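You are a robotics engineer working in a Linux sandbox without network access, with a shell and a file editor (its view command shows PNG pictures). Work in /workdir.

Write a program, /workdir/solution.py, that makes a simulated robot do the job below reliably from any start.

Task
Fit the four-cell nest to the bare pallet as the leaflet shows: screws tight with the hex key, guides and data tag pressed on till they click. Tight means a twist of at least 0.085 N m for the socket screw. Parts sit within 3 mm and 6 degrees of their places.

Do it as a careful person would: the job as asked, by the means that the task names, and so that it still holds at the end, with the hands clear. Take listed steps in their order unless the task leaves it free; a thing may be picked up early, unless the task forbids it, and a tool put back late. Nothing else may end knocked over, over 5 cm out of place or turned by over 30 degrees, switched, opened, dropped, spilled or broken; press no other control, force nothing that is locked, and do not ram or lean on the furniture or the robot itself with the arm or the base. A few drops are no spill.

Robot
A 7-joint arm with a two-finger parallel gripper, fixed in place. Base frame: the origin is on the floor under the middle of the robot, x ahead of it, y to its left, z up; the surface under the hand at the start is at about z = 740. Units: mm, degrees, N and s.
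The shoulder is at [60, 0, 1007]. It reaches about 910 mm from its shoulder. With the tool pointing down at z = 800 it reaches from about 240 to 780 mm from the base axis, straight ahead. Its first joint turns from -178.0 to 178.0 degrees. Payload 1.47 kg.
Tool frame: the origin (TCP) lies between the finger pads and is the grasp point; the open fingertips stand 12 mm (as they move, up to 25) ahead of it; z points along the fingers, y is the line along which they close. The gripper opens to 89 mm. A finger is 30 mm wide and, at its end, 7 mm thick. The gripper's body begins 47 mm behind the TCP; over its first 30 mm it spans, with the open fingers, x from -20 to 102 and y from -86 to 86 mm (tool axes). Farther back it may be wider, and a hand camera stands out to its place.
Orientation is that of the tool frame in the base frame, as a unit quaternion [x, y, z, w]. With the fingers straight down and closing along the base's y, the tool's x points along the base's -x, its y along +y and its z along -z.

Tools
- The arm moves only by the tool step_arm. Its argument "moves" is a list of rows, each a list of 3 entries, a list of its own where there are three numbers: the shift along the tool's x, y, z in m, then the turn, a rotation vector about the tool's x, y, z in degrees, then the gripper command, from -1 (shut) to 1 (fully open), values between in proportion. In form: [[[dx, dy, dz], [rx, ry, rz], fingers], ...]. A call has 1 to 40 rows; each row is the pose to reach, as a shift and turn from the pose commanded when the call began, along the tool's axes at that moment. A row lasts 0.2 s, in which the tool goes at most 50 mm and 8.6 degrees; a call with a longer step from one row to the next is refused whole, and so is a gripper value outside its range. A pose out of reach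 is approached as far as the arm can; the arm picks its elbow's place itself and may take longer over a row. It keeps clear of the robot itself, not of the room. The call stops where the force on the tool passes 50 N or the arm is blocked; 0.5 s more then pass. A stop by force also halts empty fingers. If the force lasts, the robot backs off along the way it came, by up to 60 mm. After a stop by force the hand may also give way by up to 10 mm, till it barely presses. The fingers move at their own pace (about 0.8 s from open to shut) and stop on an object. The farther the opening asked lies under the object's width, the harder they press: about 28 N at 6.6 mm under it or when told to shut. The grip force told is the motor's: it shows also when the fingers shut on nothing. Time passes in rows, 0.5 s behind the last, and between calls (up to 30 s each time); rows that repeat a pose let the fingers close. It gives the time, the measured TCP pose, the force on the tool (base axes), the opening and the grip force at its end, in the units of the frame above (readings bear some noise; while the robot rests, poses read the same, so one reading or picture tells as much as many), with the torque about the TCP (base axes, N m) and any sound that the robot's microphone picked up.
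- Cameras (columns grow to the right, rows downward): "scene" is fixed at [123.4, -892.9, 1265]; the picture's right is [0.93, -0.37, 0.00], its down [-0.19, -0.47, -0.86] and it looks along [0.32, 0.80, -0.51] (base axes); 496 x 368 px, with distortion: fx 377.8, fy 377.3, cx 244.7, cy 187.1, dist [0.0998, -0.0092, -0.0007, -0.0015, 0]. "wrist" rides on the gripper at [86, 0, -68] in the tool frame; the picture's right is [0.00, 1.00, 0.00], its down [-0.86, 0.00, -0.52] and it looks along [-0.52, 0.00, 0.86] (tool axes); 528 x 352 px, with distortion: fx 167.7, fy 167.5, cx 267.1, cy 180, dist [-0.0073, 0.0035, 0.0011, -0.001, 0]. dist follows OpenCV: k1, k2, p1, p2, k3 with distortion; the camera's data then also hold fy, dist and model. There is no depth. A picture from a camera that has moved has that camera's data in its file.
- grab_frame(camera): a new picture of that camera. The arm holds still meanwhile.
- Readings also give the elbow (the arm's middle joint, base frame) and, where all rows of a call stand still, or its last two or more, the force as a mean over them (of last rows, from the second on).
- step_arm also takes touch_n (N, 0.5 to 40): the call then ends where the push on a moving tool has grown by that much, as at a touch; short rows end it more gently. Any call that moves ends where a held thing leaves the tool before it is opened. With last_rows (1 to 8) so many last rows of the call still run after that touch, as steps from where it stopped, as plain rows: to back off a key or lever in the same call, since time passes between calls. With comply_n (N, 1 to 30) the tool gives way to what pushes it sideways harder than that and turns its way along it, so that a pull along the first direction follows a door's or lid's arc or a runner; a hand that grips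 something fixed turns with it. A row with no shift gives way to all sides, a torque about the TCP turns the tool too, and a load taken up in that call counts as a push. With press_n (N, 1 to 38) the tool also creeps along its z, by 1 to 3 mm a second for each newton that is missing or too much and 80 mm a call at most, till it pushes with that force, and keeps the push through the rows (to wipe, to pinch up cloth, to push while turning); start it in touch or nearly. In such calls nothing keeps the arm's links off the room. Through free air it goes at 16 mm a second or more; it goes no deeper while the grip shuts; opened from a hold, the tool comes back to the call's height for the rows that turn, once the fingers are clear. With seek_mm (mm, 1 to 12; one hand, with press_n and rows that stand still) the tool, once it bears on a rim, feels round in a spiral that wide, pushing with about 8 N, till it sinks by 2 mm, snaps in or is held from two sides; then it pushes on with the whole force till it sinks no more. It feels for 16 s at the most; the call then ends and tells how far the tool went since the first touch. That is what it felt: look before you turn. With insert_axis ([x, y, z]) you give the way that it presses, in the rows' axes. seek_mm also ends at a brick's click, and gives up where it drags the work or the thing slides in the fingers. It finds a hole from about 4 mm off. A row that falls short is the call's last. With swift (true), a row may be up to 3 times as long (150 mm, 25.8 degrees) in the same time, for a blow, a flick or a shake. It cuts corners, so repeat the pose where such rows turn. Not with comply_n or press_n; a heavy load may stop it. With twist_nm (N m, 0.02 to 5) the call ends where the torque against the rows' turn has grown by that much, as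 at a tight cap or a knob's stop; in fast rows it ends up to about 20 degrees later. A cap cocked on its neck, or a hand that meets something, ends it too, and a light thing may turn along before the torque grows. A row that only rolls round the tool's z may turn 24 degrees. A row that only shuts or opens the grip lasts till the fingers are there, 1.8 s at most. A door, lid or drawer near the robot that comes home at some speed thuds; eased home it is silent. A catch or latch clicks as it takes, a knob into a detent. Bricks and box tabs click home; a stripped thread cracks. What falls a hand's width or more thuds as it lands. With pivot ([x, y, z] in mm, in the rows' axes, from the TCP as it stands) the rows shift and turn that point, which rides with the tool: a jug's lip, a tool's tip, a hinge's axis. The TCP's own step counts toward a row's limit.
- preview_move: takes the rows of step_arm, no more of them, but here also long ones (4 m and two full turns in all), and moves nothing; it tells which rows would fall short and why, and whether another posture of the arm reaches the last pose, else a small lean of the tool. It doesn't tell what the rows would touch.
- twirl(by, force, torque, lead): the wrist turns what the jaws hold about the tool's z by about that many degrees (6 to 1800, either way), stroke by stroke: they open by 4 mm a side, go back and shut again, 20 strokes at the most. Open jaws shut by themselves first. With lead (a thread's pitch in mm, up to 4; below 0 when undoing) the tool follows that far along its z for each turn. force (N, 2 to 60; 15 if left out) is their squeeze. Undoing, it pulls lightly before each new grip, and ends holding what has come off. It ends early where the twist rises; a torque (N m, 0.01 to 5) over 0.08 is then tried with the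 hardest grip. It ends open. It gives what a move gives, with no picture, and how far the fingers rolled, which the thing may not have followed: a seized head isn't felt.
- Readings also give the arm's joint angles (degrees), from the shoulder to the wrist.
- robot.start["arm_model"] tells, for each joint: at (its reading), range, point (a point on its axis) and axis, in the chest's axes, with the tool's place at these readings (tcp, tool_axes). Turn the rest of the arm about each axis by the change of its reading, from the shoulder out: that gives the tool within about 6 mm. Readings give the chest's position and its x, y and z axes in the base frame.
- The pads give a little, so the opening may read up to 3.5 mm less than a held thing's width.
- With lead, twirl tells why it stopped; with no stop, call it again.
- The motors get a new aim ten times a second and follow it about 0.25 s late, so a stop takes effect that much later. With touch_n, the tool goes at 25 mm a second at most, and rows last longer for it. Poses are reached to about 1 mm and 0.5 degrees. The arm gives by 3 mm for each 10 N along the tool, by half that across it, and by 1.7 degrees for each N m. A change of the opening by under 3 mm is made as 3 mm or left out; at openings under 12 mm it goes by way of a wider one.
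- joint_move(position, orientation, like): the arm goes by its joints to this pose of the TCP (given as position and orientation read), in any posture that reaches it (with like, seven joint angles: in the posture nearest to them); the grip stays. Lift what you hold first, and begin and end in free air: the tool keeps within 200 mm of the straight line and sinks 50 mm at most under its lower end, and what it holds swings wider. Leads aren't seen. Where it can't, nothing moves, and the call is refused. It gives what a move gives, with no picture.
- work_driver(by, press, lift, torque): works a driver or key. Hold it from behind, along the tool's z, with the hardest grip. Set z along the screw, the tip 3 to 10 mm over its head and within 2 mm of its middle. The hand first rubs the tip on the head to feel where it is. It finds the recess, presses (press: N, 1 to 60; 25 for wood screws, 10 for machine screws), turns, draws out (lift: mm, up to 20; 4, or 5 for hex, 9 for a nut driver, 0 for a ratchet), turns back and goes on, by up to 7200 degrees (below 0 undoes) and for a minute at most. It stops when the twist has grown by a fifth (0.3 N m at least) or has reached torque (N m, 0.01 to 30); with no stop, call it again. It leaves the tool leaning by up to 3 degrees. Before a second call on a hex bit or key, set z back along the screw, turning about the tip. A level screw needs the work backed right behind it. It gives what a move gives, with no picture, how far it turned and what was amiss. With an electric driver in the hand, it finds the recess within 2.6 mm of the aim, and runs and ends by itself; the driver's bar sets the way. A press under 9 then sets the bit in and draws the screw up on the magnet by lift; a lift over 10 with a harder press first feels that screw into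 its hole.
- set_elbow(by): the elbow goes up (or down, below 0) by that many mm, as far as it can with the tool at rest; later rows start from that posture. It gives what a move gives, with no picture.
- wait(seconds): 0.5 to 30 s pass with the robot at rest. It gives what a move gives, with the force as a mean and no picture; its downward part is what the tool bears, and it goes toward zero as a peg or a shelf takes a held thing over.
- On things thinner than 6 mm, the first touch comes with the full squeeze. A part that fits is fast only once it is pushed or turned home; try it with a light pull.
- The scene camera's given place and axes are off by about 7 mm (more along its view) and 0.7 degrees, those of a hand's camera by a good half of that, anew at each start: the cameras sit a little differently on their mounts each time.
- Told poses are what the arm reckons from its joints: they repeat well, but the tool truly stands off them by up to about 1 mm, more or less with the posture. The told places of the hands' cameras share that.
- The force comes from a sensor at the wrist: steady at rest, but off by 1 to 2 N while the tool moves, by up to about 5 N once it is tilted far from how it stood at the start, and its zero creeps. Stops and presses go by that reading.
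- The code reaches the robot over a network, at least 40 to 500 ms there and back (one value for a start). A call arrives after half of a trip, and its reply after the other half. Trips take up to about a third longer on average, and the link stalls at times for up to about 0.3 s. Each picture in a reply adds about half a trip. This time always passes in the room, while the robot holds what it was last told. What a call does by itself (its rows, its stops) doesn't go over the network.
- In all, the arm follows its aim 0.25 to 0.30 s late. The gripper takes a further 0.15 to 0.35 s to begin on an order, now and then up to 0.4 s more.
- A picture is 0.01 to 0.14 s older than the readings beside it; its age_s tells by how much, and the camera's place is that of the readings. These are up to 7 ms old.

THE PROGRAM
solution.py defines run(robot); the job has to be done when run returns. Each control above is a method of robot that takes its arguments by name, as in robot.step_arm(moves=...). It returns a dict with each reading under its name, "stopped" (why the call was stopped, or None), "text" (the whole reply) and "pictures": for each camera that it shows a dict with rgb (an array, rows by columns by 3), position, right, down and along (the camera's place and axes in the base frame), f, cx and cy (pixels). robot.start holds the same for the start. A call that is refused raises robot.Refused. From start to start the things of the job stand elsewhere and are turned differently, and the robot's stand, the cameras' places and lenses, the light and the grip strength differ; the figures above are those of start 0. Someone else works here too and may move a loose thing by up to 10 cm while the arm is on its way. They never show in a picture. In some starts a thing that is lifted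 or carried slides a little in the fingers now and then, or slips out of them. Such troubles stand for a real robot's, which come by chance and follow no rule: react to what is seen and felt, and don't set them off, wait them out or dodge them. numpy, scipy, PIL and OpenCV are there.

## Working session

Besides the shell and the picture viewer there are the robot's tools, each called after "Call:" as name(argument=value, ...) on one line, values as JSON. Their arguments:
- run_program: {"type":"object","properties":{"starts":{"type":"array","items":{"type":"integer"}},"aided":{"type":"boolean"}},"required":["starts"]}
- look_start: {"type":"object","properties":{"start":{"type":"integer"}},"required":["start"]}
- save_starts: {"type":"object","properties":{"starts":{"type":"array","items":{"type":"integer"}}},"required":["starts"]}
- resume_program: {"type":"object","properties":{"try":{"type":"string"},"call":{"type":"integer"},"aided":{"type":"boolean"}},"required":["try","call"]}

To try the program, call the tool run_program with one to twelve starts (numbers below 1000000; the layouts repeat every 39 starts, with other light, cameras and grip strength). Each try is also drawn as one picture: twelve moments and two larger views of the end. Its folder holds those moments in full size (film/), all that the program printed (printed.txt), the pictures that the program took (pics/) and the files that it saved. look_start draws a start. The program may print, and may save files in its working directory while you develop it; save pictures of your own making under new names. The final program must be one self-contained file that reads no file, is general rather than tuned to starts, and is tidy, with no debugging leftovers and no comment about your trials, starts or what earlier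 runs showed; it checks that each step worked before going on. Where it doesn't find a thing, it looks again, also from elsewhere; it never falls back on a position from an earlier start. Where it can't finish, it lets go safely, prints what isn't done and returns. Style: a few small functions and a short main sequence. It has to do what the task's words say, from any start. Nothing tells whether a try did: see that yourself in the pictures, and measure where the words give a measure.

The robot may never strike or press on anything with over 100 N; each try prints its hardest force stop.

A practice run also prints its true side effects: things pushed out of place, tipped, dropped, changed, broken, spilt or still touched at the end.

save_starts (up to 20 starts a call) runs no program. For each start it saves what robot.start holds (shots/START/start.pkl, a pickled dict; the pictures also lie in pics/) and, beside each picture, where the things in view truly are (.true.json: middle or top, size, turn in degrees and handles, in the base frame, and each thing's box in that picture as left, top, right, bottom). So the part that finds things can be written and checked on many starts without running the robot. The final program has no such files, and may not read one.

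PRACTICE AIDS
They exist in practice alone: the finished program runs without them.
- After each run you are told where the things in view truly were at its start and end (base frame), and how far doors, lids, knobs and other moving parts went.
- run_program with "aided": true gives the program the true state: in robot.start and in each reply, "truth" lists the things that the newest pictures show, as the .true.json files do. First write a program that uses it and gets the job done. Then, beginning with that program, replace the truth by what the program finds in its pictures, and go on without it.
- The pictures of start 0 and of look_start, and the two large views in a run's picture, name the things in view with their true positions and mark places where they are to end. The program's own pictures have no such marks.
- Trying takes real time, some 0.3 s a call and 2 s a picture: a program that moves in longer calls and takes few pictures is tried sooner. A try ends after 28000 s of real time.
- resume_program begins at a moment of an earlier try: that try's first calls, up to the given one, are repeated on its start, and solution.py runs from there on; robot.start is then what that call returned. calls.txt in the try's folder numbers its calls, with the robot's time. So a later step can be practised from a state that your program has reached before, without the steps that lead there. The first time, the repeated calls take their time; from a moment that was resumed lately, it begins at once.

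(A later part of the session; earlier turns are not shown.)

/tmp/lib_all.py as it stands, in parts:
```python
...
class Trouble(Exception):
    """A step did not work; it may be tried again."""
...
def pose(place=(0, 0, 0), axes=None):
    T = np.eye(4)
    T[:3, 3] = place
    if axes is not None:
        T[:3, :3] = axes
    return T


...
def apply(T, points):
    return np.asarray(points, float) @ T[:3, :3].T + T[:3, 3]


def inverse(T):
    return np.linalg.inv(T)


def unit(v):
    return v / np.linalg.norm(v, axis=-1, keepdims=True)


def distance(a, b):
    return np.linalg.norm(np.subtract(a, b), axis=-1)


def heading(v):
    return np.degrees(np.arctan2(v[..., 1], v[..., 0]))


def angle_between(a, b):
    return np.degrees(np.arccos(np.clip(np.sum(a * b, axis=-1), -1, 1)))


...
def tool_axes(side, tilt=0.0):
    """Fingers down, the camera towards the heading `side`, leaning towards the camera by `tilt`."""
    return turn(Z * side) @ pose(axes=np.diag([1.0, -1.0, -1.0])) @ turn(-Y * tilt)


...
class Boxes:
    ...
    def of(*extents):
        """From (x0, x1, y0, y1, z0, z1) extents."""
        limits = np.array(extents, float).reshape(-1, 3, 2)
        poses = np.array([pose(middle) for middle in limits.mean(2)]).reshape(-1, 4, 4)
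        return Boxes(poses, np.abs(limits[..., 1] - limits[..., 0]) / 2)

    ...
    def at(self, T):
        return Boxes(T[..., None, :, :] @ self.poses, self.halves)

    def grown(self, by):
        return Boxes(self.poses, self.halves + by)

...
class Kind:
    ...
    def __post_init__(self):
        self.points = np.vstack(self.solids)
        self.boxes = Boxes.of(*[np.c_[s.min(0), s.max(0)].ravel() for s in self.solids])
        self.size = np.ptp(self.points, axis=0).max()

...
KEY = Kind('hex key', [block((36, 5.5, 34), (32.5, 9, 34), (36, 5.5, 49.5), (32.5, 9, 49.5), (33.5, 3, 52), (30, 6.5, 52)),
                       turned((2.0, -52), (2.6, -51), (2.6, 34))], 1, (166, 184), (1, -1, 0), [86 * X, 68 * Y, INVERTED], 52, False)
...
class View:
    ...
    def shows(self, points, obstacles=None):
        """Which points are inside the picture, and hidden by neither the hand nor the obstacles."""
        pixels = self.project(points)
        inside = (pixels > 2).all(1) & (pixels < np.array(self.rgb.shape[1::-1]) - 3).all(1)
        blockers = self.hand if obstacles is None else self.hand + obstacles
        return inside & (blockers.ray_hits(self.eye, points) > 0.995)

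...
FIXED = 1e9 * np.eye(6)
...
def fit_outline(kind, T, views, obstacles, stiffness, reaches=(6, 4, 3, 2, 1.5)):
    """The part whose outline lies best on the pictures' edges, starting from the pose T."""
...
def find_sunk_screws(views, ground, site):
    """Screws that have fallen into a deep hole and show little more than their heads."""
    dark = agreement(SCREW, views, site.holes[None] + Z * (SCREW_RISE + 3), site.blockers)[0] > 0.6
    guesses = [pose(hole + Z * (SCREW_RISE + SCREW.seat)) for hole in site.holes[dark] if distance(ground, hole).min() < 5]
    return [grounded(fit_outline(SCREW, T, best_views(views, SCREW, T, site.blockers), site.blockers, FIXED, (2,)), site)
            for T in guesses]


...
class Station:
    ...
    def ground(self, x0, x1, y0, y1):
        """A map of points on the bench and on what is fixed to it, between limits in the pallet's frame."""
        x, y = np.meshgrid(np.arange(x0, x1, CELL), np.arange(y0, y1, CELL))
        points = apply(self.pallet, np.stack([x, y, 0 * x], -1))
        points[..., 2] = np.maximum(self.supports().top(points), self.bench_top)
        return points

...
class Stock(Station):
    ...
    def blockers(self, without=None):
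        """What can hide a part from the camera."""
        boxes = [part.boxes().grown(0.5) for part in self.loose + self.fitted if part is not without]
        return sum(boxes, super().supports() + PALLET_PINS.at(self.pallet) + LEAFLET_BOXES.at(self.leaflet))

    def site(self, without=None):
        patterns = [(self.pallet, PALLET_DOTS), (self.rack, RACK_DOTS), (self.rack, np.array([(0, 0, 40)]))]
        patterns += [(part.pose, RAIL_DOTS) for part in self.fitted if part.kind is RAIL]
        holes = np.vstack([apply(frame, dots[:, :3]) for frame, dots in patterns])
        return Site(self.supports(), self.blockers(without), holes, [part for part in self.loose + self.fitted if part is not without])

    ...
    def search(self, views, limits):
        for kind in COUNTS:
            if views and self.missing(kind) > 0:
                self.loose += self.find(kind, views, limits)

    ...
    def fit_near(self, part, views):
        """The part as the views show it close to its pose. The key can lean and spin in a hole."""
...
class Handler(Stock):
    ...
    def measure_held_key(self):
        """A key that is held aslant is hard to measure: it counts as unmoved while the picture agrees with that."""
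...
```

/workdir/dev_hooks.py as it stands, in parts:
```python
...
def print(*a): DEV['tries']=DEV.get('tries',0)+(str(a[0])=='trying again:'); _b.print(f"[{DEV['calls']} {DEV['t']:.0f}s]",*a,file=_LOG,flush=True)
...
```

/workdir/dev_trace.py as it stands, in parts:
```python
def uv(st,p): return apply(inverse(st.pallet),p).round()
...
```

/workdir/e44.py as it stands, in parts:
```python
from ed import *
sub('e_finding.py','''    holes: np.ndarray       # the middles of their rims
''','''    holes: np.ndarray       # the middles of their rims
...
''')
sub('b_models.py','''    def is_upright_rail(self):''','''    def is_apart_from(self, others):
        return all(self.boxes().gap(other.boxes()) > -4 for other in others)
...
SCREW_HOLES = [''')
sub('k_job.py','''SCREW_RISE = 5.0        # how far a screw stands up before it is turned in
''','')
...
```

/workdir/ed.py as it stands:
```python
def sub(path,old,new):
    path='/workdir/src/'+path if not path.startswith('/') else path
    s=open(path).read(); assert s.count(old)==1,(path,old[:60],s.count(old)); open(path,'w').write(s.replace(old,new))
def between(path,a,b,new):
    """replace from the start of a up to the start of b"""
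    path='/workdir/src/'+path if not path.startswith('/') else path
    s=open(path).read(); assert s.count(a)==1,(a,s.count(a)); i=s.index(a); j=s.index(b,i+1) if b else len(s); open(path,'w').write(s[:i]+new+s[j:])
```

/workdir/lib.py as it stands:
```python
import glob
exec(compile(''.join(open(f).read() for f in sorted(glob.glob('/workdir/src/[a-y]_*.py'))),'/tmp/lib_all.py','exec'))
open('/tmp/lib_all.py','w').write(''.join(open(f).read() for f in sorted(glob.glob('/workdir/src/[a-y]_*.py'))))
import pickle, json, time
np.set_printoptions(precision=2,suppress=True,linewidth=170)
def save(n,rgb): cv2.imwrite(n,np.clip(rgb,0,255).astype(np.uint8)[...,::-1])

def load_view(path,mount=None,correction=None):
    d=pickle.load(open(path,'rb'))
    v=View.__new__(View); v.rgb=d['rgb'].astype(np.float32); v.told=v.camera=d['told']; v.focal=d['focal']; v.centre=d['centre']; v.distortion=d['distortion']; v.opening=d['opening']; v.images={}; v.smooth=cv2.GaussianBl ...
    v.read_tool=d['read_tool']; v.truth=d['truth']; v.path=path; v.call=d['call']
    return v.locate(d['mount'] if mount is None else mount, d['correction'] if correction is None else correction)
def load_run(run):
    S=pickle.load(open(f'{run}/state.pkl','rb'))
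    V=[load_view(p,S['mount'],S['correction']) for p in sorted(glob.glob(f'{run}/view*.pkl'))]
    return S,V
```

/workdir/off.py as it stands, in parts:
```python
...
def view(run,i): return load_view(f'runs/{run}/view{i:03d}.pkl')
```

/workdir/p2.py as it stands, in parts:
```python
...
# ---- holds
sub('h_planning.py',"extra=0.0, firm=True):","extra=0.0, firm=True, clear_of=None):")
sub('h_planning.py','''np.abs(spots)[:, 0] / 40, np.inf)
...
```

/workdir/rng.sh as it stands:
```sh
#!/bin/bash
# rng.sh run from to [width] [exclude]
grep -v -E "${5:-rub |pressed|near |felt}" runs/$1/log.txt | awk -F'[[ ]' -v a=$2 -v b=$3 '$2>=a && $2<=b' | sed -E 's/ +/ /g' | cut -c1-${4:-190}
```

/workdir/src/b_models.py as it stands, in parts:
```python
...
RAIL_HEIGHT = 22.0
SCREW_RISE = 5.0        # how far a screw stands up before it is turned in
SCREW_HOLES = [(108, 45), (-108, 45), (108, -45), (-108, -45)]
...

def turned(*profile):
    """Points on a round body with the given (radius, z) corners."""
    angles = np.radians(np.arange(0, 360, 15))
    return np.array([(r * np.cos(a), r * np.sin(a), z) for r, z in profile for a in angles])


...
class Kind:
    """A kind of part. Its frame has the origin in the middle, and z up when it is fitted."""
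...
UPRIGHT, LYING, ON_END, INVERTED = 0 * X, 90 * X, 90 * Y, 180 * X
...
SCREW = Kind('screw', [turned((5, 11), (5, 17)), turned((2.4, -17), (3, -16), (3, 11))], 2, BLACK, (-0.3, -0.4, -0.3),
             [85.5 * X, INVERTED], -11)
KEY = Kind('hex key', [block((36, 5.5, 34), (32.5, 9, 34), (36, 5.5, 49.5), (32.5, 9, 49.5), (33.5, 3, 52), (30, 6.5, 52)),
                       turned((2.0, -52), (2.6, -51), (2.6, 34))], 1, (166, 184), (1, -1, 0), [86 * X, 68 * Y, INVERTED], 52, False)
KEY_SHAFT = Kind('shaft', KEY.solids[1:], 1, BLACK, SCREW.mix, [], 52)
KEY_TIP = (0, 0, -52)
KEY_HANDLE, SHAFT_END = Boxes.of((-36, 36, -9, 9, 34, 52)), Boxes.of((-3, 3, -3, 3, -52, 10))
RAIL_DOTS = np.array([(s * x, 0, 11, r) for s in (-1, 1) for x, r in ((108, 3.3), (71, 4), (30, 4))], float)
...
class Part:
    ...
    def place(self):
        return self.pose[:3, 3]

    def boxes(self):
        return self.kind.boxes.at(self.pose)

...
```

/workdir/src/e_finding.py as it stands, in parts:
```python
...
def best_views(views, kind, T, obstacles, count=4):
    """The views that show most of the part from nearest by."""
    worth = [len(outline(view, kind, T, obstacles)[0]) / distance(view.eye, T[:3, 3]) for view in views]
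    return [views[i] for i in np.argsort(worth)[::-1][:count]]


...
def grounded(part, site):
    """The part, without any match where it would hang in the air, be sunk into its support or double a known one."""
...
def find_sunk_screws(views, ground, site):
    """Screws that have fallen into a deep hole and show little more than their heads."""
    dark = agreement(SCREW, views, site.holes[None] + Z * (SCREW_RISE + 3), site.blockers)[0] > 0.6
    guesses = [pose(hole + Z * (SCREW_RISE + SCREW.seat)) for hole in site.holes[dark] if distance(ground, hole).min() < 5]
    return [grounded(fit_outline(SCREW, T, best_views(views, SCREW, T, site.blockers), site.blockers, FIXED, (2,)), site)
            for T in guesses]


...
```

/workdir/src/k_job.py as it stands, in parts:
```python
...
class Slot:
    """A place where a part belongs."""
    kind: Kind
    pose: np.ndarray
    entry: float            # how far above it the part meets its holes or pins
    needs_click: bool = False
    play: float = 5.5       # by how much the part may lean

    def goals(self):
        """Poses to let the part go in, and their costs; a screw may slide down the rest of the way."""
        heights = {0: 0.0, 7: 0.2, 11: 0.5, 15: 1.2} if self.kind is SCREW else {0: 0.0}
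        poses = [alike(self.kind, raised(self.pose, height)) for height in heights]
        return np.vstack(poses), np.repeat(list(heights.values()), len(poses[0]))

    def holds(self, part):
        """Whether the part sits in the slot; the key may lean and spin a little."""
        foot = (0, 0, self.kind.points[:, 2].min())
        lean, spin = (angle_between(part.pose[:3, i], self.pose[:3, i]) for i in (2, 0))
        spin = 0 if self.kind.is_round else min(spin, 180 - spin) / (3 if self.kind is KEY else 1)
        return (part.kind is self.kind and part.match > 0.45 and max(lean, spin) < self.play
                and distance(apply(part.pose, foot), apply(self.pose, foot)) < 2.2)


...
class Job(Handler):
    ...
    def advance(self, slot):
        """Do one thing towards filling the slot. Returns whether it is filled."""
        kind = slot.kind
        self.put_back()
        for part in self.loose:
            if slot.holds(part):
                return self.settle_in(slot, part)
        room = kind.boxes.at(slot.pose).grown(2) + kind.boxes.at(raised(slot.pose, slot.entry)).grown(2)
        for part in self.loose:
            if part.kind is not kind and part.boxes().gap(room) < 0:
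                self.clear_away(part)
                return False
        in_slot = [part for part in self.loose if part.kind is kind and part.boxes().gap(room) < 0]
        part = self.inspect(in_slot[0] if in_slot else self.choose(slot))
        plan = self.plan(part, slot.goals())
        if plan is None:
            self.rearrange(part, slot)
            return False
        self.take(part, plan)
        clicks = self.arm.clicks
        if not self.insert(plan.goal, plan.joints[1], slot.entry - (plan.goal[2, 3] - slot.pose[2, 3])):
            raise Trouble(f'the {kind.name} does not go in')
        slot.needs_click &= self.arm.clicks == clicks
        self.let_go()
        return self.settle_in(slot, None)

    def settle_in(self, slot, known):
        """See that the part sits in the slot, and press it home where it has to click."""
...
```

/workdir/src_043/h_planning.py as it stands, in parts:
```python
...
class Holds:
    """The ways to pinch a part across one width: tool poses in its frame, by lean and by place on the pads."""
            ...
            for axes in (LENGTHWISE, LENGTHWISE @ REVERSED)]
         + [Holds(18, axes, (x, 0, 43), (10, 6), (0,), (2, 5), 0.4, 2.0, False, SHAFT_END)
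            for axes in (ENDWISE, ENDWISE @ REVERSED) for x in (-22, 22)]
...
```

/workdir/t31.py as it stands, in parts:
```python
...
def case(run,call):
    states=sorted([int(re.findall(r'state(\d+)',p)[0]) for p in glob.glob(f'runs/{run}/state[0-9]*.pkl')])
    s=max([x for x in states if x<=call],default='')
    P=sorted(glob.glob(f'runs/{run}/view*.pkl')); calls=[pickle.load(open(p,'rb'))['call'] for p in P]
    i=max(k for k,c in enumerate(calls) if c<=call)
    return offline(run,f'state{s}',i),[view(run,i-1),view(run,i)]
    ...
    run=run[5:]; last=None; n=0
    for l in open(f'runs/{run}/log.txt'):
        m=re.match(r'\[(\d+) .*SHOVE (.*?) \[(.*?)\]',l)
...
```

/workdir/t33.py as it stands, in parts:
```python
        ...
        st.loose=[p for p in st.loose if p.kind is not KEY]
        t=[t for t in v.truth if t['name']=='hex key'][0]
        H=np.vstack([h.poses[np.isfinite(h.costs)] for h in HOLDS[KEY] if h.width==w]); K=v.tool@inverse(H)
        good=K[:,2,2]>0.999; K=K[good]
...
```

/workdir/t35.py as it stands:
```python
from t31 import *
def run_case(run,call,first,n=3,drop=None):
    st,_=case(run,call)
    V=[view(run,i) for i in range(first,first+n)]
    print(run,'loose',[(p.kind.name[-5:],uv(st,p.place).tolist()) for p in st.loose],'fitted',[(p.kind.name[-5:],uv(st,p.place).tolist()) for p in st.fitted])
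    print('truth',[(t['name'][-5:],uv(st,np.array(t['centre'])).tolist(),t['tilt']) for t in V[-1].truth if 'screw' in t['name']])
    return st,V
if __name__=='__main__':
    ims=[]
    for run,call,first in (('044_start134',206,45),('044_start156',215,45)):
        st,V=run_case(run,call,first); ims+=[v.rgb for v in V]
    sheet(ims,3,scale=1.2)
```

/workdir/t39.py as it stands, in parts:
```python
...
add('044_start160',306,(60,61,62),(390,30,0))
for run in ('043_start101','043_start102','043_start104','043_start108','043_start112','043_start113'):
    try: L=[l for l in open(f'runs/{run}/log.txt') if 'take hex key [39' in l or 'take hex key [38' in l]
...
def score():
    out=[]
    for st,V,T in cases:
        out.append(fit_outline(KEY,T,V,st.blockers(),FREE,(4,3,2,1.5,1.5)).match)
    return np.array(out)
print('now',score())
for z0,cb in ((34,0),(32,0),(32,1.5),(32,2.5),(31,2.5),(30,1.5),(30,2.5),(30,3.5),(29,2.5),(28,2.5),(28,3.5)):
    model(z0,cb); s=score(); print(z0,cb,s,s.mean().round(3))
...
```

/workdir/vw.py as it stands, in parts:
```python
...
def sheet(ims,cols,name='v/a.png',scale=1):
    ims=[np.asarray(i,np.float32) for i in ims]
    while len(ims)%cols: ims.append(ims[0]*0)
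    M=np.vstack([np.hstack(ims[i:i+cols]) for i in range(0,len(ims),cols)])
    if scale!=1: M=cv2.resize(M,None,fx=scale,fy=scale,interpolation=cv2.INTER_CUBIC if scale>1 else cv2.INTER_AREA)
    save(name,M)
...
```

```bash
cd /workdir && python3 - <<'E'
s=open('t39.py').read()
s=s.replace("('043_start101','043_start102','043_start104','043_start108','043_start112','043_start113')","('043_start1','043_start102','043_start104','043_start119','043_start120','043_start122','043_start127')")
s=s[:s.index("for z0,cb in")]+'''
def rounded(z0,r,top=52,n=3):
    D=np.array([unit(np.array(d,float)) for d in itertools.product(range(n-1),repeat=3) if any(d)])
    h=np.array([36,9,(top-z0)/2])
    return np.array([(h-r+r*d)*s for d in D for s in itertools.product((-1,1),repeat=3)])+Z*(top+z0)/2
if __name__=='__main__':
  for z0 in (32,31,30,29):
    for r in (3,4,5,6):
        KEY.solids[0]=rounded(z0,r); KEY.__post_init__(); s=score(); print(z0,r,s,s.mean().round(3))
'''
open('t39.py','w').write(s)
E
python3 t39.py
```

```text
10
now [0.52 0.76 0.81 0.76 0.84 0.79 0.85 0.82 0.83 0.79]
32 3 [0.62 0.8  0.78 0.71 0.79 0.78 0.8  0.79 0.79 0.79] 0.765
32 4 [0.6  0.77 0.85 0.8  0.82 0.85 0.83 0.85 0.82 0.84] 0.803
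32 5 [0.56 0.73 0.81 0.81 0.79 0.82 0.8  0.81 0.77 0.79] 0.77
32 6 [0.55 0.72 0.73 0.74 0.68 0.74 0.73 0.67 0.68 0.69] 0.693
31 3 [0.68 0.84 0.74 0.67 0.73 0.72 0.76 0.72 0.74 0.75] 0.736
31 4 [0.69 0.85 0.84 0.78 0.81 0.84 0.82 0.85 0.85 0.84] 0.817
31 5 [0.67 0.82 0.85 0.84 0.83 0.86 0.83 0.87 0.81 0.85] 0.823
31 6 [0.63 0.76 0.76 0.78 0.72 0.77 0.76 0.74 0.71 0.72] 0.736
30 3 [0.66 0.82 0.71 0.64 0.7  0.68 0.72 0.7  0.7  0.67] 0.7
30 4 [0.71 0.88 0.81 0.73 0.8  0.78 0.79 0.77 0.81 0.82] 0.79
30 5 [0.73 0.9  0.87 0.84 0.85 0.87 0.85 0.88 0.86 0.86] 0.852
30 6 [0.7  0.85 0.81 0.84 0.78 0.84 0.8  0.81 0.76 0.77] 0.796
29 3 [0.59 0.76 0.68 0.62 0.69 0.68 0.71 0.67 0.68 0.67] 0.675
29 4 [0.63 0.81 0.76 0.7  0.76 0.75 0.73 0.74 0.77 0.75] 0.74
29 5 [0.68 0.88 0.86 0.8  0.81 0.86 0.84 0.86 0.85 0.85] 0.829
29 6 [0.69 0.9  0.85 0.86 0.82 0.87 0.83 0.87 0.81 0.84] 0.834
```

```bash
cd /workdir && cp -r src src_044b && cat > e45.py <<'E'
from ed import *
sub('b_models.py','''def turned(*profile):''','''def rounded(half, radius, z):
    """Points on a box with rounded edges, whose middle is at the height z."""
    ways = unit(np.array(list(itertools.product((0.0, 1.0), repeat=3))[1:]))
    return np.vstack([(np.subtract(half, radius) + radius * ways) * signs for signs in itertools.product((-1, 1), repeat=3)]) + z * Z


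def turned(*profile):''')
between('b_models.py',"KEY = Kind('hex key'","KEY_SHAFT = Kind",'''KEY = Kind('hex key', [rounded((36, 9, 11), 5, 41), turned((2.0, -52), (2.6, -51), (2.6, 30))], 1, (166, 184), (1, -1, 0),
           [86 * X, 68 * Y, INVERTED], 52, False)
''')
sub('b_models.py','Boxes.of((-36, 36, -9, 9, 34, 52))','Boxes.of((-36, 36, -9, 9, 32, 52))')
sub('h_planning.py','[Holds(18, axes, (x, 0, 43), (10, 6), (0,), (2, 5), 0.4, 2.0, False, SHAFT_END)','[Holds(22, axes, (x, 0, 41), (10, 6), (0,), (2, 5), 0.4, 2.0, False, SHAFT_END)')
E
python3 e45.py; cat > t40.py <<'E'
import sys,glob,re,pickle
src=sys.argv[1]
import builtins
_g=glob.glob
glob.glob=lambda p:_g(p.replace('/workdir/src/','/workdir/'+src+'/'))
from t31 import *
out=[]
for run in ('043_start1','043_start102','043_start104','043_start119','043_start120','043_start122'):
    L=[l for l in open(f'runs/{run}/log.txt') if ' rub 17' in l]
    P=sorted(glob.glob(f'runs/{run}/view*.pkl')); calls=[pickle.load(open(p,'rb'))['call'] for p in P]
    st,_=case(run,int(L[0][1:].split()[0]))
    for l in L[::4]:
        call=int(l[1:].split()[0]); i=max(k for k,c in enumerate(calls) if c<call)
        v=view(run,i); st.arm.look=lambda:v
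        st.loose=[p for p in st.loose if p.kind is not KEY]
        st.arm.load=Part(KEY,inverse(pose((0,0,46))@tool_axes(0)))
        for _ in range(2):
            v=view(run,i); st.measure_held_key()
        T=v.tool@st.arm.load.pose
        out.append(np.r_[apply(st.arm.load.pose,KEY_TIP),fit_outline(KEY,T,[v],st.blockers(),FIXED,(1.5,)).match])
pickle.dump(np.array(out),open(f'/tmp/tips_{src}.pkl','wb'))
E
python3 t40.py src_044b & python3 t40.py src; wait; python3 - <<'E'
import pickle,numpy as np
np.set_printoptions(precision=2,suppress=True,linewidth=170)
a,b=[pickle.load(open(f'/tmp/tips_{s}.pkl','rb')) for s in('src_044b','src')]
print(np.c_[a,b,b-a]); print((b-a).mean(0),(b-a).std(0))
E
```

```text
[[ -0.57  -0.14  99.27   0.84  -0.14  -0.16  98.3    0.84   0.43  -0.02  -0.97   0.  ]
 [ -1.1    0.04  99.3    0.85  -0.62   0.03  98.24   0.86   0.48  -0.01  -1.06   0.01]
 [  0.31   0.56 101.51   0.85   0.81   0.51 100.42   0.85   0.51  -0.06  -1.08  -0.  ]
 [  0.23   0.59 101.52   0.86   0.74   0.54 100.33   0.85   0.51  -0.05  -1.19  -0.01]
 [ -0.03   0.22  98.34   0.87   0.41   0.2   97.39   0.87   0.44  -0.01  -0.95   0.  ]
 [ -0.24   0.23  98.32   0.85   0.33   0.22  97.25   0.86   0.58  -0.01  -1.08   0.02]
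 [  0.59   0.72  97.97   0.87   1.26   0.67  96.92   0.86   0.67  -0.05  -1.04  -0.01]
 [  0.17  -0.23  98.68   0.8    0.85  -0.24  97.46   0.82   0.68  -0.01  -1.22   0.03]
 [  1.16  -0.05 104.34   0.85   1.78  -0.06 103.14   0.87   0.62  -0.01  -1.2    0.02]
 [  1.29   0.6  100.99   0.84   1.95   0.62  99.7    0.86   0.66   0.02  -1.29   0.03]
 [  0.19   0.49  98.34   0.84   0.92   0.49  96.96   0.85   0.73  -0.    -1.38   0.02]
 [  1.03   0.08 105.3    0.87   1.55   0.08 104.18   0.88   0.52  -0.01  -1.11   0.01]
 [  1.34  -0.   105.23   0.86   1.92  -0.02 104.07   0.87   0.58  -0.02  -1.16   0.01]
 [  1.23   0.64 105.41   0.87   1.93   0.62 104.11   0.89   0.7   -0.02  -1.31   0.01]
 [ -0.11   0.05  99.1    0.81   0.81   0.02  97.85   0.81   0.91  -0.04  -1.25  -0.  ]
 [ -0.04  -0.21  98.99   0.8    0.83  -0.25  97.67   0.81   0.87  -0.03  -1.31   0.01]
 [  0.01   0.05  99.06   0.8    0.81   0.03  97.87   0.8    0.81  -0.01  -1.18  -0.  ]
 [ -0.34  -0.22  99.13   0.81   0.52  -0.22  97.94   0.81   0.86   0.    -1.19  -0.  ]
 [ -0.01  -0.28  99.     0.82   0.69  -0.31  97.91   0.82   0.71  -0.03  -1.09  -0.  ]
 [ -0.07  -0.37  98.91   0.81   0.73  -0.4   97.75   0.81   0.8   -0.03  -1.16   0.  ]
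 [ -0.67  -0.24  99.21   0.83   0.48  -0.34  97.8    0.82   1.15  -0.09  -1.41  -0.01]
 [  0.49   0.1   98.07   0.85   0.89   0.12  97.33   0.86   0.41   0.02  -0.74   0.01]
 [  0.38   0.27  98.05   0.85   0.89   0.29  97.13   0.85   0.51   0.03  -0.92   0.  ]
 [ -0.7    0.56 101.6    0.85   3.56   0.6   99.26   0.82   4.26   0.05  -2.35  -0.03]
 [  3.14   0.64 100.07   0.78   3.78   0.63  99.06   0.79   0.64  -0.01  -1.01   0.01]
 [ -0.24   0.26  97.93   0.85   0.3    0.26  97.05   0.86   0.55  -0.    -0.89   0.01]
 [ -0.45   0.25 102.4    0.85   0.07   0.26 101.39   0.86   0.53   0.    -1.01   0.01]
 [ -0.42   0.51 102.33   0.86   0.24   0.53 101.17   0.87   0.66   0.03  -1.16   0.  ]
 [ -0.89  -0.28  98.45   0.81   0.03  -0.34  97.3    0.81   0.92  -0.06  -1.15   0.  ]
 [ -0.97   0.03  98.37   0.8    0.1   -0.02  97.09   0.82   1.07  -0.05  -1.28   0.02]
 [ -1.3    0.35  98.42   0.81  -0.21   0.32  97.1    0.82   1.08  -0.03  -1.32   0.01]
 [ -1.25   0.4   98.2    0.82  -0.18   0.4   97.     0.82   1.07   0.    -1.2    0.  ]
 [ -1.14   0.04  98.12   0.81  -0.06   0.01  96.9    0.82   1.08  -0.03  -1.23   0.01]
 [ -1.33   0.16  98.12   0.81  -0.12   0.12  96.82   0.81   1.21  -0.05  -1.31   0.  ]
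 [ -1.59   0.25  98.07   0.83  -0.46   0.24  96.73   0.84   1.14  -0.01  -1.34   0.01]
 [ -1.22  -0.27  99.08   0.81  -0.1   -0.24  97.48   0.88   1.12   0.03  -1.6    0.07]
 [ -1.1   -0.12  98.93   0.79  -0.05  -0.1   97.36   0.87   1.05   0.02  -1.57   0.08]
 [ -1.24   0.09  98.94   0.77  -0.27   0.1   97.39   0.86   0.97   0.01  -1.56   0.09]
 [ -1.2    0.02  98.74   0.77  -0.2    0.02  97.24   0.86   1.     0.01  -1.5    0.09]
 [ -1.31  -0.04  98.77   0.78  -0.25  -0.04  97.19   0.85   1.06   0.    -1.58   0.07]
 [ -1.15  -0.07  98.56   0.75  -0.22  -0.06  97.13   0.83   0.93   0.01  -1.43   0.08]
 [ -1.3    0.01  98.59   0.77  -0.28   0.02  97.07   0.86   1.02   0.01  -1.52   0.09]]
[ 0.87 -0.01 -1.25  0.02] [0.58 0.03 0.26 0.03]
```

```bash
cd /workdir && grep -h " rub " runs/043_start104/log.txt | sed -E 's/ +/ /g' | cut -c1-170 | head -30; cat > strokes.py <<'E'
import sys,glob,re,numpy as np
for b in sys.argv[1:]:
    n=[];ends=[];per=[]
    for d in sorted(glob.glob(f'runs/{b}_start*')):
        c=0;last=None;e=[]
        for l in open(d+'/log.txt'):
            if ' rub 17' in l:
                c+=1; last=np.array(re.search(r'end \[(.*?)\]',l)[1].split(),float)
            if 'is_tight True' in l: n.append(c); c=0; ends.append(last); e.append(n[-1])
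        per.append(e)
    print(b,'strokes',np.mean(n).round(2),np.bincount(n),'end',np.mean(ends,0).round(2),np.std(ends,0).round(2),'shifts',sum(open(f).read().count('key has shifted') for f in glob.glob(f'runs/{b}_start*/log.txt')))
E
python3 strokes.py 042 043 044
```

```text
[330 624s] rub 17 5.2 e [-0.1 0. 99.1] hover [-0.3 -0.3 3.2] aim [0. 0. 3.] end [ 0.7 0.5 -2.2] [-0.9 0.9 4.9] 0.0 False
[335 640s] rub 17 5.2 e [-0. -0.1 99. ] hover [ 0.4 -0.5 3.1] aim [-0. 0. 3.] end [ 0.6 0.4 -3.1] [-1.2 0.6 4.9] -0.01 False
[340 655s] rub 17 5.2 e [ 0.1 -0.2 98.9] hover [ 0.5 -0.6 3. ] aim [ 0. -0. 3.] end [ 0.9 0.2 -3.9] [-0.2 0.8 2.8] -0.01 False
[345 670s] rub 17 5.2 e [ 0.1 -0.2 98.8] hover [-0.1 -0.3 3.1] aim [0. 0. 3.] end [ 0.4 0.1 -4.5] [-0.6 0.4 5.6] 0.0 False
[350 685s] rub 17 5.2 e [ 0. -0.2 99. ] hover [ 0.2 -0.8 3.4] aim [ 0. -0. 3.] end [ 0.6 0.2 -5.5] [-0.6 1. 3.9] -0.01 False
[355 700s] rub 17 5.2 e [ 0.1 -0.2 98.9] hover [ 0.7 -0.3 3. ] aim [0. 0. 3.] end [ 0.8 -0.3 -8.5] [1.8 0.5 0.3] -0.01 False
[360 715s] rub 17 5.2 e [-0.1 -0.2 99. ] hover [0.3 0.2 3.4] aim [0. 0. 3.] end [ 0.7 0.5 -9.5] [0. 0.5 0.7] -0.04 True
[361 716s] rub 4 5.2 e [-0.1 -0.2 99. ] hover [ 0.7 0.5 -9.5] aim [ 0.7 0.5 -9.5] end [ 0.9 0.4 -9.7] [-1.9 0.8 5.3] 0.01 False
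[362 718s] rub 4 5.2 e [-0.1 -0.2 99. ] hover [ 0.9 0.4 -9.7] aim [ 0.7 0.5 -11.2] end [ 0.6 0.4 -9.6] [-1.7 0.8 4.6] 0.0 False
[363 719s] rub 4 5.2 e [-0.1 -0.2 99. ] hover [ 0.6 0.4 -9.6] aim [ 0.7 0.5 -11.1] end [ 0.7 0.2 -9.7] [-1.4 0. 5. ] 0.42 False
[372 738s] rub 17 5.2 e [ 0. -0.2 99. ] hover [ 0.5 -0.2 3.4] aim [ 0. -0. 3.] end [ 0.9 0.2 -2.3] [-0.8 0.2 4.8] 0.0 False
[377 753s] rub 17 5.2 e [-0. 0. 99.1] hover [ 0.7 -0.3 2.7] aim [0. 0. 3.] end [ 0.6 0.5 -3.2] [-0.8 0.3 4.5] -0.01 False
[382 768s] rub 17 5.2 e [-0.6 0.1 99.4] hover [-0.1 -0.1 3.3] aim [0. 0. 3.] end [ 1. 0.9 -4.4] [-0.1 0.7 3.3] -0.02 False
[387 783s] rub 17 5.2 e [-0.2 0. 99.1] hover [ 0.1 -0.5 3.5] aim [0. 0. 3.] end [ 0.6 0.3 -7.3] [-0.2 1.2 2.7] -0.01 False
[392 798s] rub 17 5.2 e [-0.3 0. 99.1] hover [ 0. -0.2 3.4] aim [ 0. -0. 3.] end [ 0.9 0.5 -8.3] [-0.8 1. 5.4] 0.0 False
[397 813s] rub 17 5.2 e [-0.3 -0.2 99.1] hover [ 0.1 -0. 3.2] aim [0. 0. 3.] end [ 1. 0.5 -9.1] [ 0.1 -0.2 3.5] -0.01 False
[402 828s] rub 17 5.2 e [-0.2 -0.2 99. ] hover [ 0.1 -0.4 3.3] aim [-0. 0. 3.] end [ 0.6 0.1 -9.5] [ 0.8 1. -0.3] -0.01 True
[403 830s] rub 4 5.2 e [-0.2 -0.2 99. ] hover [ 0.6 0.1 -9.5] aim [ 0.6 0.1 -9.5] end [ 0.7 0.1 -9.6] [-1.9 -0.5 6.2] 0.0 False
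[404 832s] rub 4 5.2 e [-0.2 -0.2 99. ] hover [ 0.7 0.1 -9.6] aim [ 0.6 0.1 -11.2] end [ 1.2 -0.1 -9.5] [-0.3 -0.3 4.7] 0.33 False
[413 851s] rub 17 5.2 e [-0.2 -0.2 99.1] hover [-0.4 -0.3 3.4] aim [-0. 0. 3.] end [ 0.9 0.2 -2.5] [-1.3 1. 4.5] -0.01 False
[418 866s] rub 17 5.2 e [-0. -0.2 98.9] hover [-0.5 -0.8 2.7] aim [0. 0. 3.] end [ 0.5 -0. -5.8] [-0.6 0.9 5.7] -0.02 False
[423 881s] rub 17 5.2 e [-0.1 -0.3 99. ] hover [-0.5 -0.1 2.8] aim [0. 0. 3.] end [ 0.8 0.2 -6.5] [-0.9 1.6 5.6] -0.01 False
[428 896s] rub 17 5.2 e [-0.1 -0.2 98.9] hover [ 0.1 -0.4 2.9] aim [0. 0. 3.] end [ 0.7 0.4 -7.3] [-1. 0.7 4.2] -0.04 False
[433 911s] rub 17 5.2 e [-0.1 -0.3 98.9] hover [ 0.2 -0.9 3.6] aim [0. 0. 3.] end [ 0.4 0.2 -8.2] [-0.1 1.3 4.9] -0.01 False
[438 926s] rub 17 5.2 e [-0.1 -0.3 98.9] hover [ 0.2 -0.3 3.3] aim [0. 0. 3.] end [ 0.7 0.3 -9.1] [-0.2 1. 2.9] -0.01 False
[443 940s] rub 17 5.2 e [-0.1 -0.4 98.9] hover [-0. -0.8 2.9] aim [0. 0. 3.] end [ 0.2 0.5 -9.5] [ 0.4 0.5 -0.4] -0.01 True
[444 942s] rub 4 5.2 e [-0.1 -0.4 98.9] hover [ 0.2 0.5 -9.5] aim [ 0.3 0.5 -9.5] end [ 0.6 0.4 -9.5] [-2.2 0.9 8.1] 0.0 False
[445 944s] rub 4 5.2 e [-0.1 -0.4 98.9] hover [ 0.6 0.4 -9.5] aim [ 0.3 0.4 -11. ] end [ 0.5 0.4 -9.5] [-1. 1. 3.7] 0.26 False
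[454 961s] rub 17 5.2 e [-0.9 -0. 99.4] hover [ 0.5 -0.7 2.7] aim [ 0. -0. 3.] end [ 1.1 0.8 -5.5] [-0.7 1.2 5.7] -0.01 False
[459 976s] rub 17 5.2 e [-0.6 -0.3 99.3] hover [-0.1 -0.2 2.8] aim [0. 0. 3.] end [ 0.9 0.4 -6.1] [ 0.1 -0.1 4.7] -0.01 False
042 strokes 7.25 [ 0  0  0  0  0  0  0 40  5  2  1] end [-0.16  0.25 -9.38] [0.36 0.42 0.34] shifts 8
043 strokes 7.19 [ 0  0  0  0  0  0  0 40  7  1] end [ 0.22  0.16 -9.26] [0.51 0.44 0.26] shifts 18
044 strokes 7.03 [ 0  0  0  0  0  0  0 35  1] end [ 0.14  0.38 -9.43] [0.32 0.43 0.27] shifts 12
```

```bash
cd /workdir && python3 - <<'E'
s=open('t40.py').read()
s=s.replace("for l in L[::4]:","for l in L[::2]:").replace("('043_start1','043_start102','043_start104','043_start119','043_start120','043_start122')","[r[5:] for r in sorted(_g('runs/043_start*'))]")
s=s.replace("out.append(np.r_[apply(st.arm.load.pose,KEY_TIP),fit_outline(KEY,T,[v],st.blockers(),FIXED,(1.5,)).match])",
"""t=[t for t in v.truth if t['name']=='hex key']
        if t: out.append(np.r_[(t[0]['centre']-T[:3,3])@v.tool[:3,:3],t[0]['tilt'],angle_between(T[:3,2],Z),apply(st.arm.load.pose,KEY_TIP)])""")
open('t41.py','w').write(s)
E
python3 t41.py src_044b & python3 t41.py src; wait; python3 - <<'E'
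import pickle,numpy as np
np.set_printoptions(precision=2,suppress=True,linewidth=170)
for s in('src_044b','src'):
    a=pickle.load(open(f'/tmp/tips_{s}.pkl','rb')); print(s,len(a),np.median(a,0),a.mean(0),a.std(0))
E
```

```text
src_044b 174 [ 0.34  0.01 -0.56  0.    0.42 -0.29  0.22 98.71] [ 0.35 -0.05 -0.54  0.45  0.56 -0.2   0.24 99.94] [0.57 0.54 0.62 0.58 0.46 1.09 0.33 2.49]
src 174 [-0.42  0.01  0.76  0.    0.37  0.43  0.2  97.39] [-0.5  -0.05  0.74  0.45  0.57  0.73  0.24 98.66] [0.68 0.54 0.69 0.58 0.54 1.21 0.34 2.53]
```

```bash
cd /workdir && for v in a b c d; do rm -rf src_v$v; cp -r src src_v$v; done
sed -i 's/rounded((36, 9, 11), 5, 41)/rounded((36, 9, 10.5), 5, 41.5)/' src_va/b_models.py
sed -i 's/itertools.product((0.0, 1.0), repeat=3)/itertools.product((0.0, 0.5, 1.0), repeat=3)/' src_vb/b_models.py
sed -i 's/rounded((36, 9, 11), 5, 41)/rounded((36, 9, 11), 4.5, 41)/' src_vc/b_models.py
sed -i 's/rounded((36, 9, 11), 5, 41)/rounded((36, 9, 10.5), 4.5, 41.5)/' src_vd/b_models.py
(python3 t41.py src_va; python3 t41.py src_vc) & (python3 t41.py src_vb; python3 t41.py src_vd); wait; python3 - <<'E'
import pickle,numpy as np
np.set_printoptions(precision=2,suppress=True,linewidth=170)
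for s in('src_044b','src','src_va','src_vb','src_vc','src_vd'):
    a=pickle.load(open(f'/tmp/tips_{s}.pkl','rb')); print(s,len(a),np.median(a,0),a.mean(0),a.std(0))
E
```

```text
src_044b 174 [ 0.34  0.01 -0.56  0.    0.42 -0.29  0.22 98.71] [ 0.35 -0.05 -0.54  0.45  0.56 -0.2   0.24 99.94] [0.57 0.54 0.62 0.58 0.46 1.09 0.33 2.49]
src 174 [-0.42  0.01  0.76  0.    0.37  0.43  0.2  97.39] [-0.5  -0.05  0.74  0.45  0.57  0.73  0.24 98.66] [0.68 0.54 0.69 0.58 0.54 1.21 0.34 2.53]
src_va 174 [-0.71  0.03  0.85  0.    0.5   0.37  0.2  97.4 ] [-0.79 -0.04  0.81  0.45  0.62  0.67  0.24 98.59] [0.7  0.55 0.7  0.58 0.44 1.25 0.34 2.5 ]
src_vb 174 [-0.12  0.02  0.31  0.    0.44  0.25  0.2  97.87] [-0.21 -0.05  0.32  0.45  0.64  0.58  0.25 99.08] [0.74 0.54 0.7  0.58 0.56 1.25 0.34 2.51]
src_vc 174 [ 0.04  0.01  0.22  0.    0.46  0.15  0.21 97.9 ] [-0.01 -0.05  0.19  0.45  0.66  0.42  0.24 99.21] [0.63 0.54 0.68 0.58 0.56 1.15 0.33 2.54]
src_vd 174 [-0.27  0.02  0.27  0.    0.37  0.08  0.21 97.88] [-0.29 -0.04  0.26  0.45  0.56  0.37  0.24 99.14] [0.68 0.54 0.69 0.58 0.48 1.21 0.34 2.52]
```

```bash
cd /workdir && rm -rf src_v? && cat > e46.py <<'E'
from ed import *
sub('b_models.py','rounded((36, 9, 11), 5, 41)','rounded((36, 9, 11), 4.5, 41)')
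sub('k_job.py','''    play: float = 5.5       # by how much the part may lean
''','''    play: float = 5.5       # by how much the part may lean
    suspect: bool = False   # a screw did not go in: a dropped one may be in it already
''')
sub('k_job.py','''        room = kind.boxes.at(slot.pose).grown(2)''','''        if slot.suspect:
            slot.suspect = False
            return self.settle_in(slot, None)
        room = kind.boxes.at(slot.pose).grown(2)''')
sub('k_job.py','''            raise Trouble(f'the {kind.name} does not go in')
        slot.needs_click''','''            slot.suspect = kind is SCREW
            raise Trouble(f'the {kind.name} does not go in')
        slot.needs_click''')
E
python3 e46.py; cat > t42.py <<'E'
from t31 import *
res=[];sunk=[]
for run in [r[5:] for r in sorted(glob.glob('runs/043_start*'))]:
    L=open(f'runs/{run}/log.txt').read().split('\n')
    marks=[int(l[1:].split()[0]) for l in L if '=== advance screw' in l or '=== tighten' in l][:5]
    P=sorted(glob.glob(f'runs/{run}/view*.pkl')); calls=[pickle.load(open(p,'rb'))['call'] for p in P]
    for k in range(3):
        st,_=case(run,marks[k]+1)
        slots=st.slots(SCREW, SCREW_HOLES, RAIL_HEIGHT + SCREW_RISE, 23)[k+1:]
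        V=[view(run,i) for i,c in enumerate(calls) if marks[k]<c<=marks[k+1]]
        for slot in slots:
            part=Part(SCREW,slot.pose)
            for v in V:
                if v.shows(part.place[None]+15*Z,st.blockers())[0]:
                    seen=st.fit_near(part,[v]); res.append((seen.match,distance(seen.place,part.place),distance(v.eye,part.place),slot.holds(seen)))
        for a,b in zip(V,V[1:]):
            for p in find_sunk_screws([a,b],st.ground(-200,450,-120,120),st.site()):
                if p.match>0.3: sunk.append((run,k,uv(st,p.place).tolist(),round(p.match,2),round(distance(a.eye,p.place))))
res=np.array(res); print(len(res),res[:,3].sum()); print(res[np.argsort(-res[:,0]*(res[:,1]<2.2))[:10]])
for s in sunk: print(s)
E
python3 t42.py
```

```text
177 0.0
[[  0.2    0.37 229.13   0.  ]
 [  0.2    1.21 118.47   0.  ]
 [  0.2    1.13 214.85   0.  ]
 [  0.2    0.29 229.1    0.  ]
 [  0.19   1.79 285.97   0.  ]
 [  0.19   1.03 329.63   0.  ]
 [  0.19   0.28 208.69   0.  ]
 [  0.19   1.33 215.86   0.  ]
 [  0.19   0.43 207.84   0.  ]
 [  0.19   0.4  259.59   0.  ]]
('043_start1', 0, [30.0, 45.0, 16.0], np.float64(0.3), 463)
('043_start1', 1, [-108.0, 45.0, 16.0], np.float64(0.44), 190)
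('043_start1', 2, [108.0, -45.0, 16.0], np.float64(0.52), 192)
('043_start102', 0, [108.0, 45.0, 16.0], np.float64(0.69), 180)
('043_start102', 0, [71.0, 45.0, 16.0], np.float64(0.37), 183)
('043_start102', 1, [-108.0, 45.0, 16.0], np.float64(0.38), 184)
('043_start102', 2, [108.0, -45.0, 16.0], np.float64(0.57), 180)
('043_start102', 2, [71.0, -45.0, 16.0], np.float64(0.35), 183)
('043_start104', 2, [108.0, -45.0, 16.0], np.float64(0.56), 201)
('043_start119', 0, [108.0, 45.0, 16.0], np.float64(0.57), 198)
('043_start119', 1, [290.0, 10.0, -18.0], np.float64(0.31), 183)
('043_start119', 1, [335.0, 55.0, -18.0], np.float64(0.36), 157)
('043_start119', 1, [335.0, 10.0, -18.0], np.float64(0.33), 187)
('043_start119', 1, [290.0, 55.0, -18.0], np.float64(0.46), 162)
('043_start119', 1, [290.0, 10.0, -18.0], np.float64(0.31), 165)
('043_start119', 1, [335.0, 55.0, -18.0], np.float64(0.36), 163)
('043_start119', 1, [335.0, 10.0, -18.0], np.float64(0.33), 166)
('043_start119', 1, [71.0, 45.0, 16.0], np.float64(0.35), 268)
('043_start119', 1, [180.0, 0.0, -6.0], np.float64(0.31), 259)
('043_start119', 1, [180.0, 40.0, -6.0], np.float64(0.31), 262)
('043_start119', 1, [290.0, 55.0, -18.0], np.float64(0.31), 332)
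('043_start119', 1, [290.0, 10.0, -18.0], np.float64(0.37), 328)
('043_start119', 1, [180.0, 40.0, -6.0], np.float64(0.32), 252)
('043_start119', 1, [290.0, 10.0, -18.0], np.float64(0.37), 262)
('043_start119', 1, [180.0, 40.0, -6.0], np.float64(0.33), 147)
('043_start119', 1, [180.0, 40.0, -6.0], np.float64(0.33), 157)
('043_start119', 1, [-71.0, 45.0, 16.0], np.float64(0.48), 233)
('043_start119', 1, [-108.0, 45.0, 16.0], np.float64(0.61), 200)
('043_start119', 1, [-71.0, 45.0, 16.0], np.float64(0.55), 198)
('043_start119', 2, [-30.0, 45.0, 16.0], np.float64(0.35), 310)
('043_start119', 2, [108.0, -45.0, 16.0], np.float64(0.76), 150)
('043_start119', 2, [108.0, -45.0, 16.0], np.float64(0.89), 150)
('043_start120', 0, [108.0, 45.0, 16.0], np.float64(0.79), 141)
('043_start120', 0, [108.0, 45.0, 16.0], np.float64(0.89), 140)
('043_start120', 1, [-108.0, 45.0, 16.0], np.float64(0.66), 193)
('043_start120', 2, [108.0, -45.0, 16.0], np.float64(0.5), 193)
('043_start122', 0, [108.0, 45.0, 16.0], np.float64(0.32), 394)
('043_start122', 0, [108.0, 45.0, 16.0], np.float64(0.63), 178)
('043_start122', 0, [71.0, 45.0, 16.0], np.float64(0.34), 181)
('043_start122', 1, [290.0, 10.0, -18.0], np.float64(0.3), 111)
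('043_start122', 1, [71.0, -45.0, 16.0], np.float64(0.3), 130)
('043_start122', 1, [335.0, -35.0, -18.0], np.float64(0.35), 346)
('043_start122', 1, [-71.0, 45.0, 16.0], np.float64(0.36), 223)
('043_start122', 1, [71.0, -45.0, 16.0], np.float64(0.3), 242)
('043_start122', 1, [-108.0, 45.0, 16.0], np.float64(0.58), 183)
('043_start122', 1, [-71.0, 45.0, 16.0], np.float64(0.42), 182)
('043_start127', 0, [180.0, -0.0, -6.0], np.float64(0.36), 117)
('043_start127', 0, [180.0, -0.0, -6.0], np.float64(0.46), 217)
('043_start127', 0, [108.0, 45.0, 16.0], np.float64(0.55), 188)
('043_start127', 1, [-108.0, 45.0, 16.0], np.float64(0.35), 188)
('043_start127', 1, [-108.0, 45.0, 16.0], np.float64(0.63), 184)
('043_start127', 2, [-30.0, -45.0, 16.0], np.float64(0.31), 231)
('043_start127', 2, [30.0, -45.0, 16.0], np.float64(0.46), 196)
('043_start130', 1, [-108.0, 45.0, 16.0], np.float64(0.7), 141)
('043_start130', 1, [-108.0, 45.0, 16.0], np.float64(0.81), 140)
('043_start130', 2, [108.0, -45.0, 16.0], np.float64(0.52), 193)
('043_start131', 0, [390.0, -70.0, -18.0], np.float64(0.35), 112)
('043_start131', 0, [390.0, -70.0, -18.0], np.float64(0.35), 218)
('043_start131', 0, [108.0, 45.0, 16.0], np.float64(0.4), 184)
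('043_start131', 1, [390.0, 30.0, 4.0], np.float64(0.39), 399)
('043_start131', 1, [390.0, 30.0, 4.0], np.float64(0.42), 603)
('043_start47', 1, [180.0, 40.0, -6.0], np.float64(0.37), 120)
('043_start47', 1, [180.0, 40.0, -6.0], np.float64(0.31), 150)
('043_start47', 1, [-108.0, 45.0, 16.0], np.float64(0.53), 198)
('043_start6', 0, [108.0, 45.0, 16.0], np.float64(0.5), 180)
('043_start6', 0, [71.0, 45.0, 16.0], np.float64(0.54), 175)
('043_start6', 2, [108.0, -45.0, 16.0], np.float64(0.57), 180)
('043_start7', 1, [-108.0, 45.0, 16.0], np.float64(0.52), 198)
('043_start7', 2, [180.0, -40.0, -6.0], np.float64(0.42), 125)
('043_start7', 2, [71.0, -45.0, 16.0], np.float64(0.32), 165)
('043_start7', 2, [108.0, -45.0, 16.0], np.float64(0.61), 194)
('043_start7', 2, [71.0, -45.0, 16.0], np.float64(0.41), 197)
```

```bash
cd /workdir && cat > e47.py <<'E'
from ed import *
sub('e_finding.py','''    return [grounded(fit_outline(SCREW, T, best_views(views, SCREW, T, site.blockers), site.blockers, FIXED, (2,)), site)
            for T in guesses]
''','''    fits = [fit_outline(SCREW, T, best_views(views, SCREW, T, site.blockers), site.blockers, FIXED, (2,)) for T in guesses]
    return [grounded(part, site) for part in fits if part.match > 0.65]
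''')
E
python3 e47.py; ./rng.sh 044_start139 40 250 170 | head -70; cat > t43.py <<'E'
from t35 import *
run='044_start139'
st,V=case(run,244)
print([(t['name'][-5:],uv(st,np.array(t['centre'])).tolist(),t['yaw']-round(heading(st.pallet[:3,0])),t['tilt']) for t in V[1].truth if t['name'] not in('bare pallet','prismatic cell','bridge busbar')])
print([(p.kind.name[-5:],uv(st,p.place).tolist()) for p in st.loose],[(p.kind.name[-5:],uv(st,p.place).tolist()) for p in st.fitted])
print(uv(st,st.leaflet[:3,3]),heading(st.leaflet[:3,0])-heading(st.pallet[:3,0]))
sheet([v.rgb for v in V],2,scale=1.5)
E
python3 t43.py
```

```text
[41 81s] width 28.1
[50 94s] LET FALL rail [538. 6. 842.] tilt 0
[50 94s] trying again: it slipped out of the fingers
[50 94s] LOOK FOR {'rail': 1} view 16
[56 101s] still missing {'rail': 1}
[60 108s] take rail [-285. 130. -18.] m1.00 cost 0.9 w 28 43 tilts 0 0 to [ 0. 45. 11.] view 21
[68 121s] width 28.1
[74 128s] hold rail true-est [-0.84 -1.13 -1.43] tilt 0 0.1 yaw -90.0 -89.8 ('in tool', array([1.1, 0.8, 1.4]))
[74 128s] inhand fit 22 [0.3 0.2 0.2] [-0. 0. -0.1] 0.83 tilt 0
[78 149s] step_arm {'press_n': 10, 'seek_mm': 4} [537.8, 5.7, 819.2] F [-1.4, -0.3, 2.4] w 28.1 ['the tool went since the first touch: [-0.1, 0.2, -12.2]', 'stopped in ro
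[78 149s] way in True
[80 151s] trying again: the rail does not go in
[81 153s] PUT BACK
[95 174s] take rail [-285. 130. -19.] m0.83 cost 1.0 w 28 43 tilts 0 0 to [ 0. 45. 11.] view 25
[103 186s] width 28.1
[110 195s] LET FALL rail [570. 55. 883.] tilt 1
[110 195s] trying again: it slipped out of the fingers
[110 195s] LOOK FOR {'rail': 2} view 26
[116 201s] still missing {'rail': 1}
[117 201s] DONE rail true-est [-0.61 -1.01 -0.04] tilt 0 0.0 yaw 90.0 -90.0 
[117 201s] === advance rail [ 0. -45. 11.]
[117 201s] LOOK FOR {'rail': 1} view 30
[137 230s] still missing {}
[142 242s] take rail [-2. 44. 20.] m0.60 cost 10.9 w 22 37 tilts 0 0 to [-370. -130. -12.] view 41
[150 256s] trying again: the rail is not properly between the fingers
[156 264s] take rail [-2. 45. 19.] m0.57 cost 12.9 w 22 37 tilts 0 0 to [-370. -130. -12.] view 44
[160 271s] trying again: the rail seems to have moved
[165 278s] LOOK FOR {'rail': 1} view 47
[171 286s] still missing {'rail': 1}
[171 286s] trying again: it is no longer where it was seen
[171 286s] LOOK FOR {'rail': 1} view 50
[207 342s] still missing {}
[212 360s] CLEAR screw [289. 91. -23.]
[216 377s] take screw [289. 91. -23.] m0.85 cost 3.5 w 10 17 tilts -1 -10 to [-290. 50. -26.] view 71
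[224 390s] width 4.3
[233 400s] LET FALL screw [624. 117. 848.] tilt -7
[233 400s] trying again: it slipped out of the fingers
[233 400s] LOOK FOR {'screw': 1} view 72
[239 405s] still missing {}
[244 415s] trying again: there is no way to take the rail
[248 428s] trying again: there is no way to take the rail
[(' rail', [-40.0, 163.0, -16.0], 181.0, 90), (' post', [318.0, -200.0, -14.0], 211.0, 0), (' post', [101.0, -168.0, -14.0], 178.0, 0), (' rail', [1.0, 44.0, 11.0], 180.0, 0), (' post', [461.0, -182.0, -14.0], 2.0, 0), (' post', [267.0, -104.0, -10.0], 235.0, 0), ('g peg', [258.0, -162.0, -11.0], 84.0, 0), ('guide', [-23.0, -168.0, -21.0], 187.0, 90), ('screw', [482.0, -30.0, -26.0], 33.0, 85), ('screw', [400.0, -160.0, -26.0], 22.0, 85), ('guide', [160.0, -178.0, -21.0], 256.0, 90), ('screw', [377.0, -106.0, -22.0], -4.0, 85), ('a tag', [-226.0, -209.0, -22.0], 262.0, 0), ('aflet', [69.0, 290.0, 103.0], -13.0, 0), ('x key', [391.0, 29.0, 26.0], 90.0, 0)]
[('x key', [390.0, 30.0, 26.0]), ('guide', [159.0, -178.0, -21.0]), ('guide', [-25.0, -167.0, -21.0]), ('a tag', [-228.0, -208.0, -22.0]), ('g peg', [257.0, -162.0, -11.0]), (' post', [317.0, -199.0, -14.0]), (' post', [460.0, -181.0, -14.0]), (' post', [267.0, -103.0, -10.0]), (' post', [100.0, -168.0, -14.0]), ('screw', [399.0, -159.0, -26.0]), ('screw', [376.0, -105.0, -22.0]), ('screw', [481.0, -29.0, -25.0]), ('screw', [289.0, 91.0, -23.0])] [('rail', [0.0, 45.0, 11.0])]
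[ 46. 204. -30.] -13.499999999999929
```

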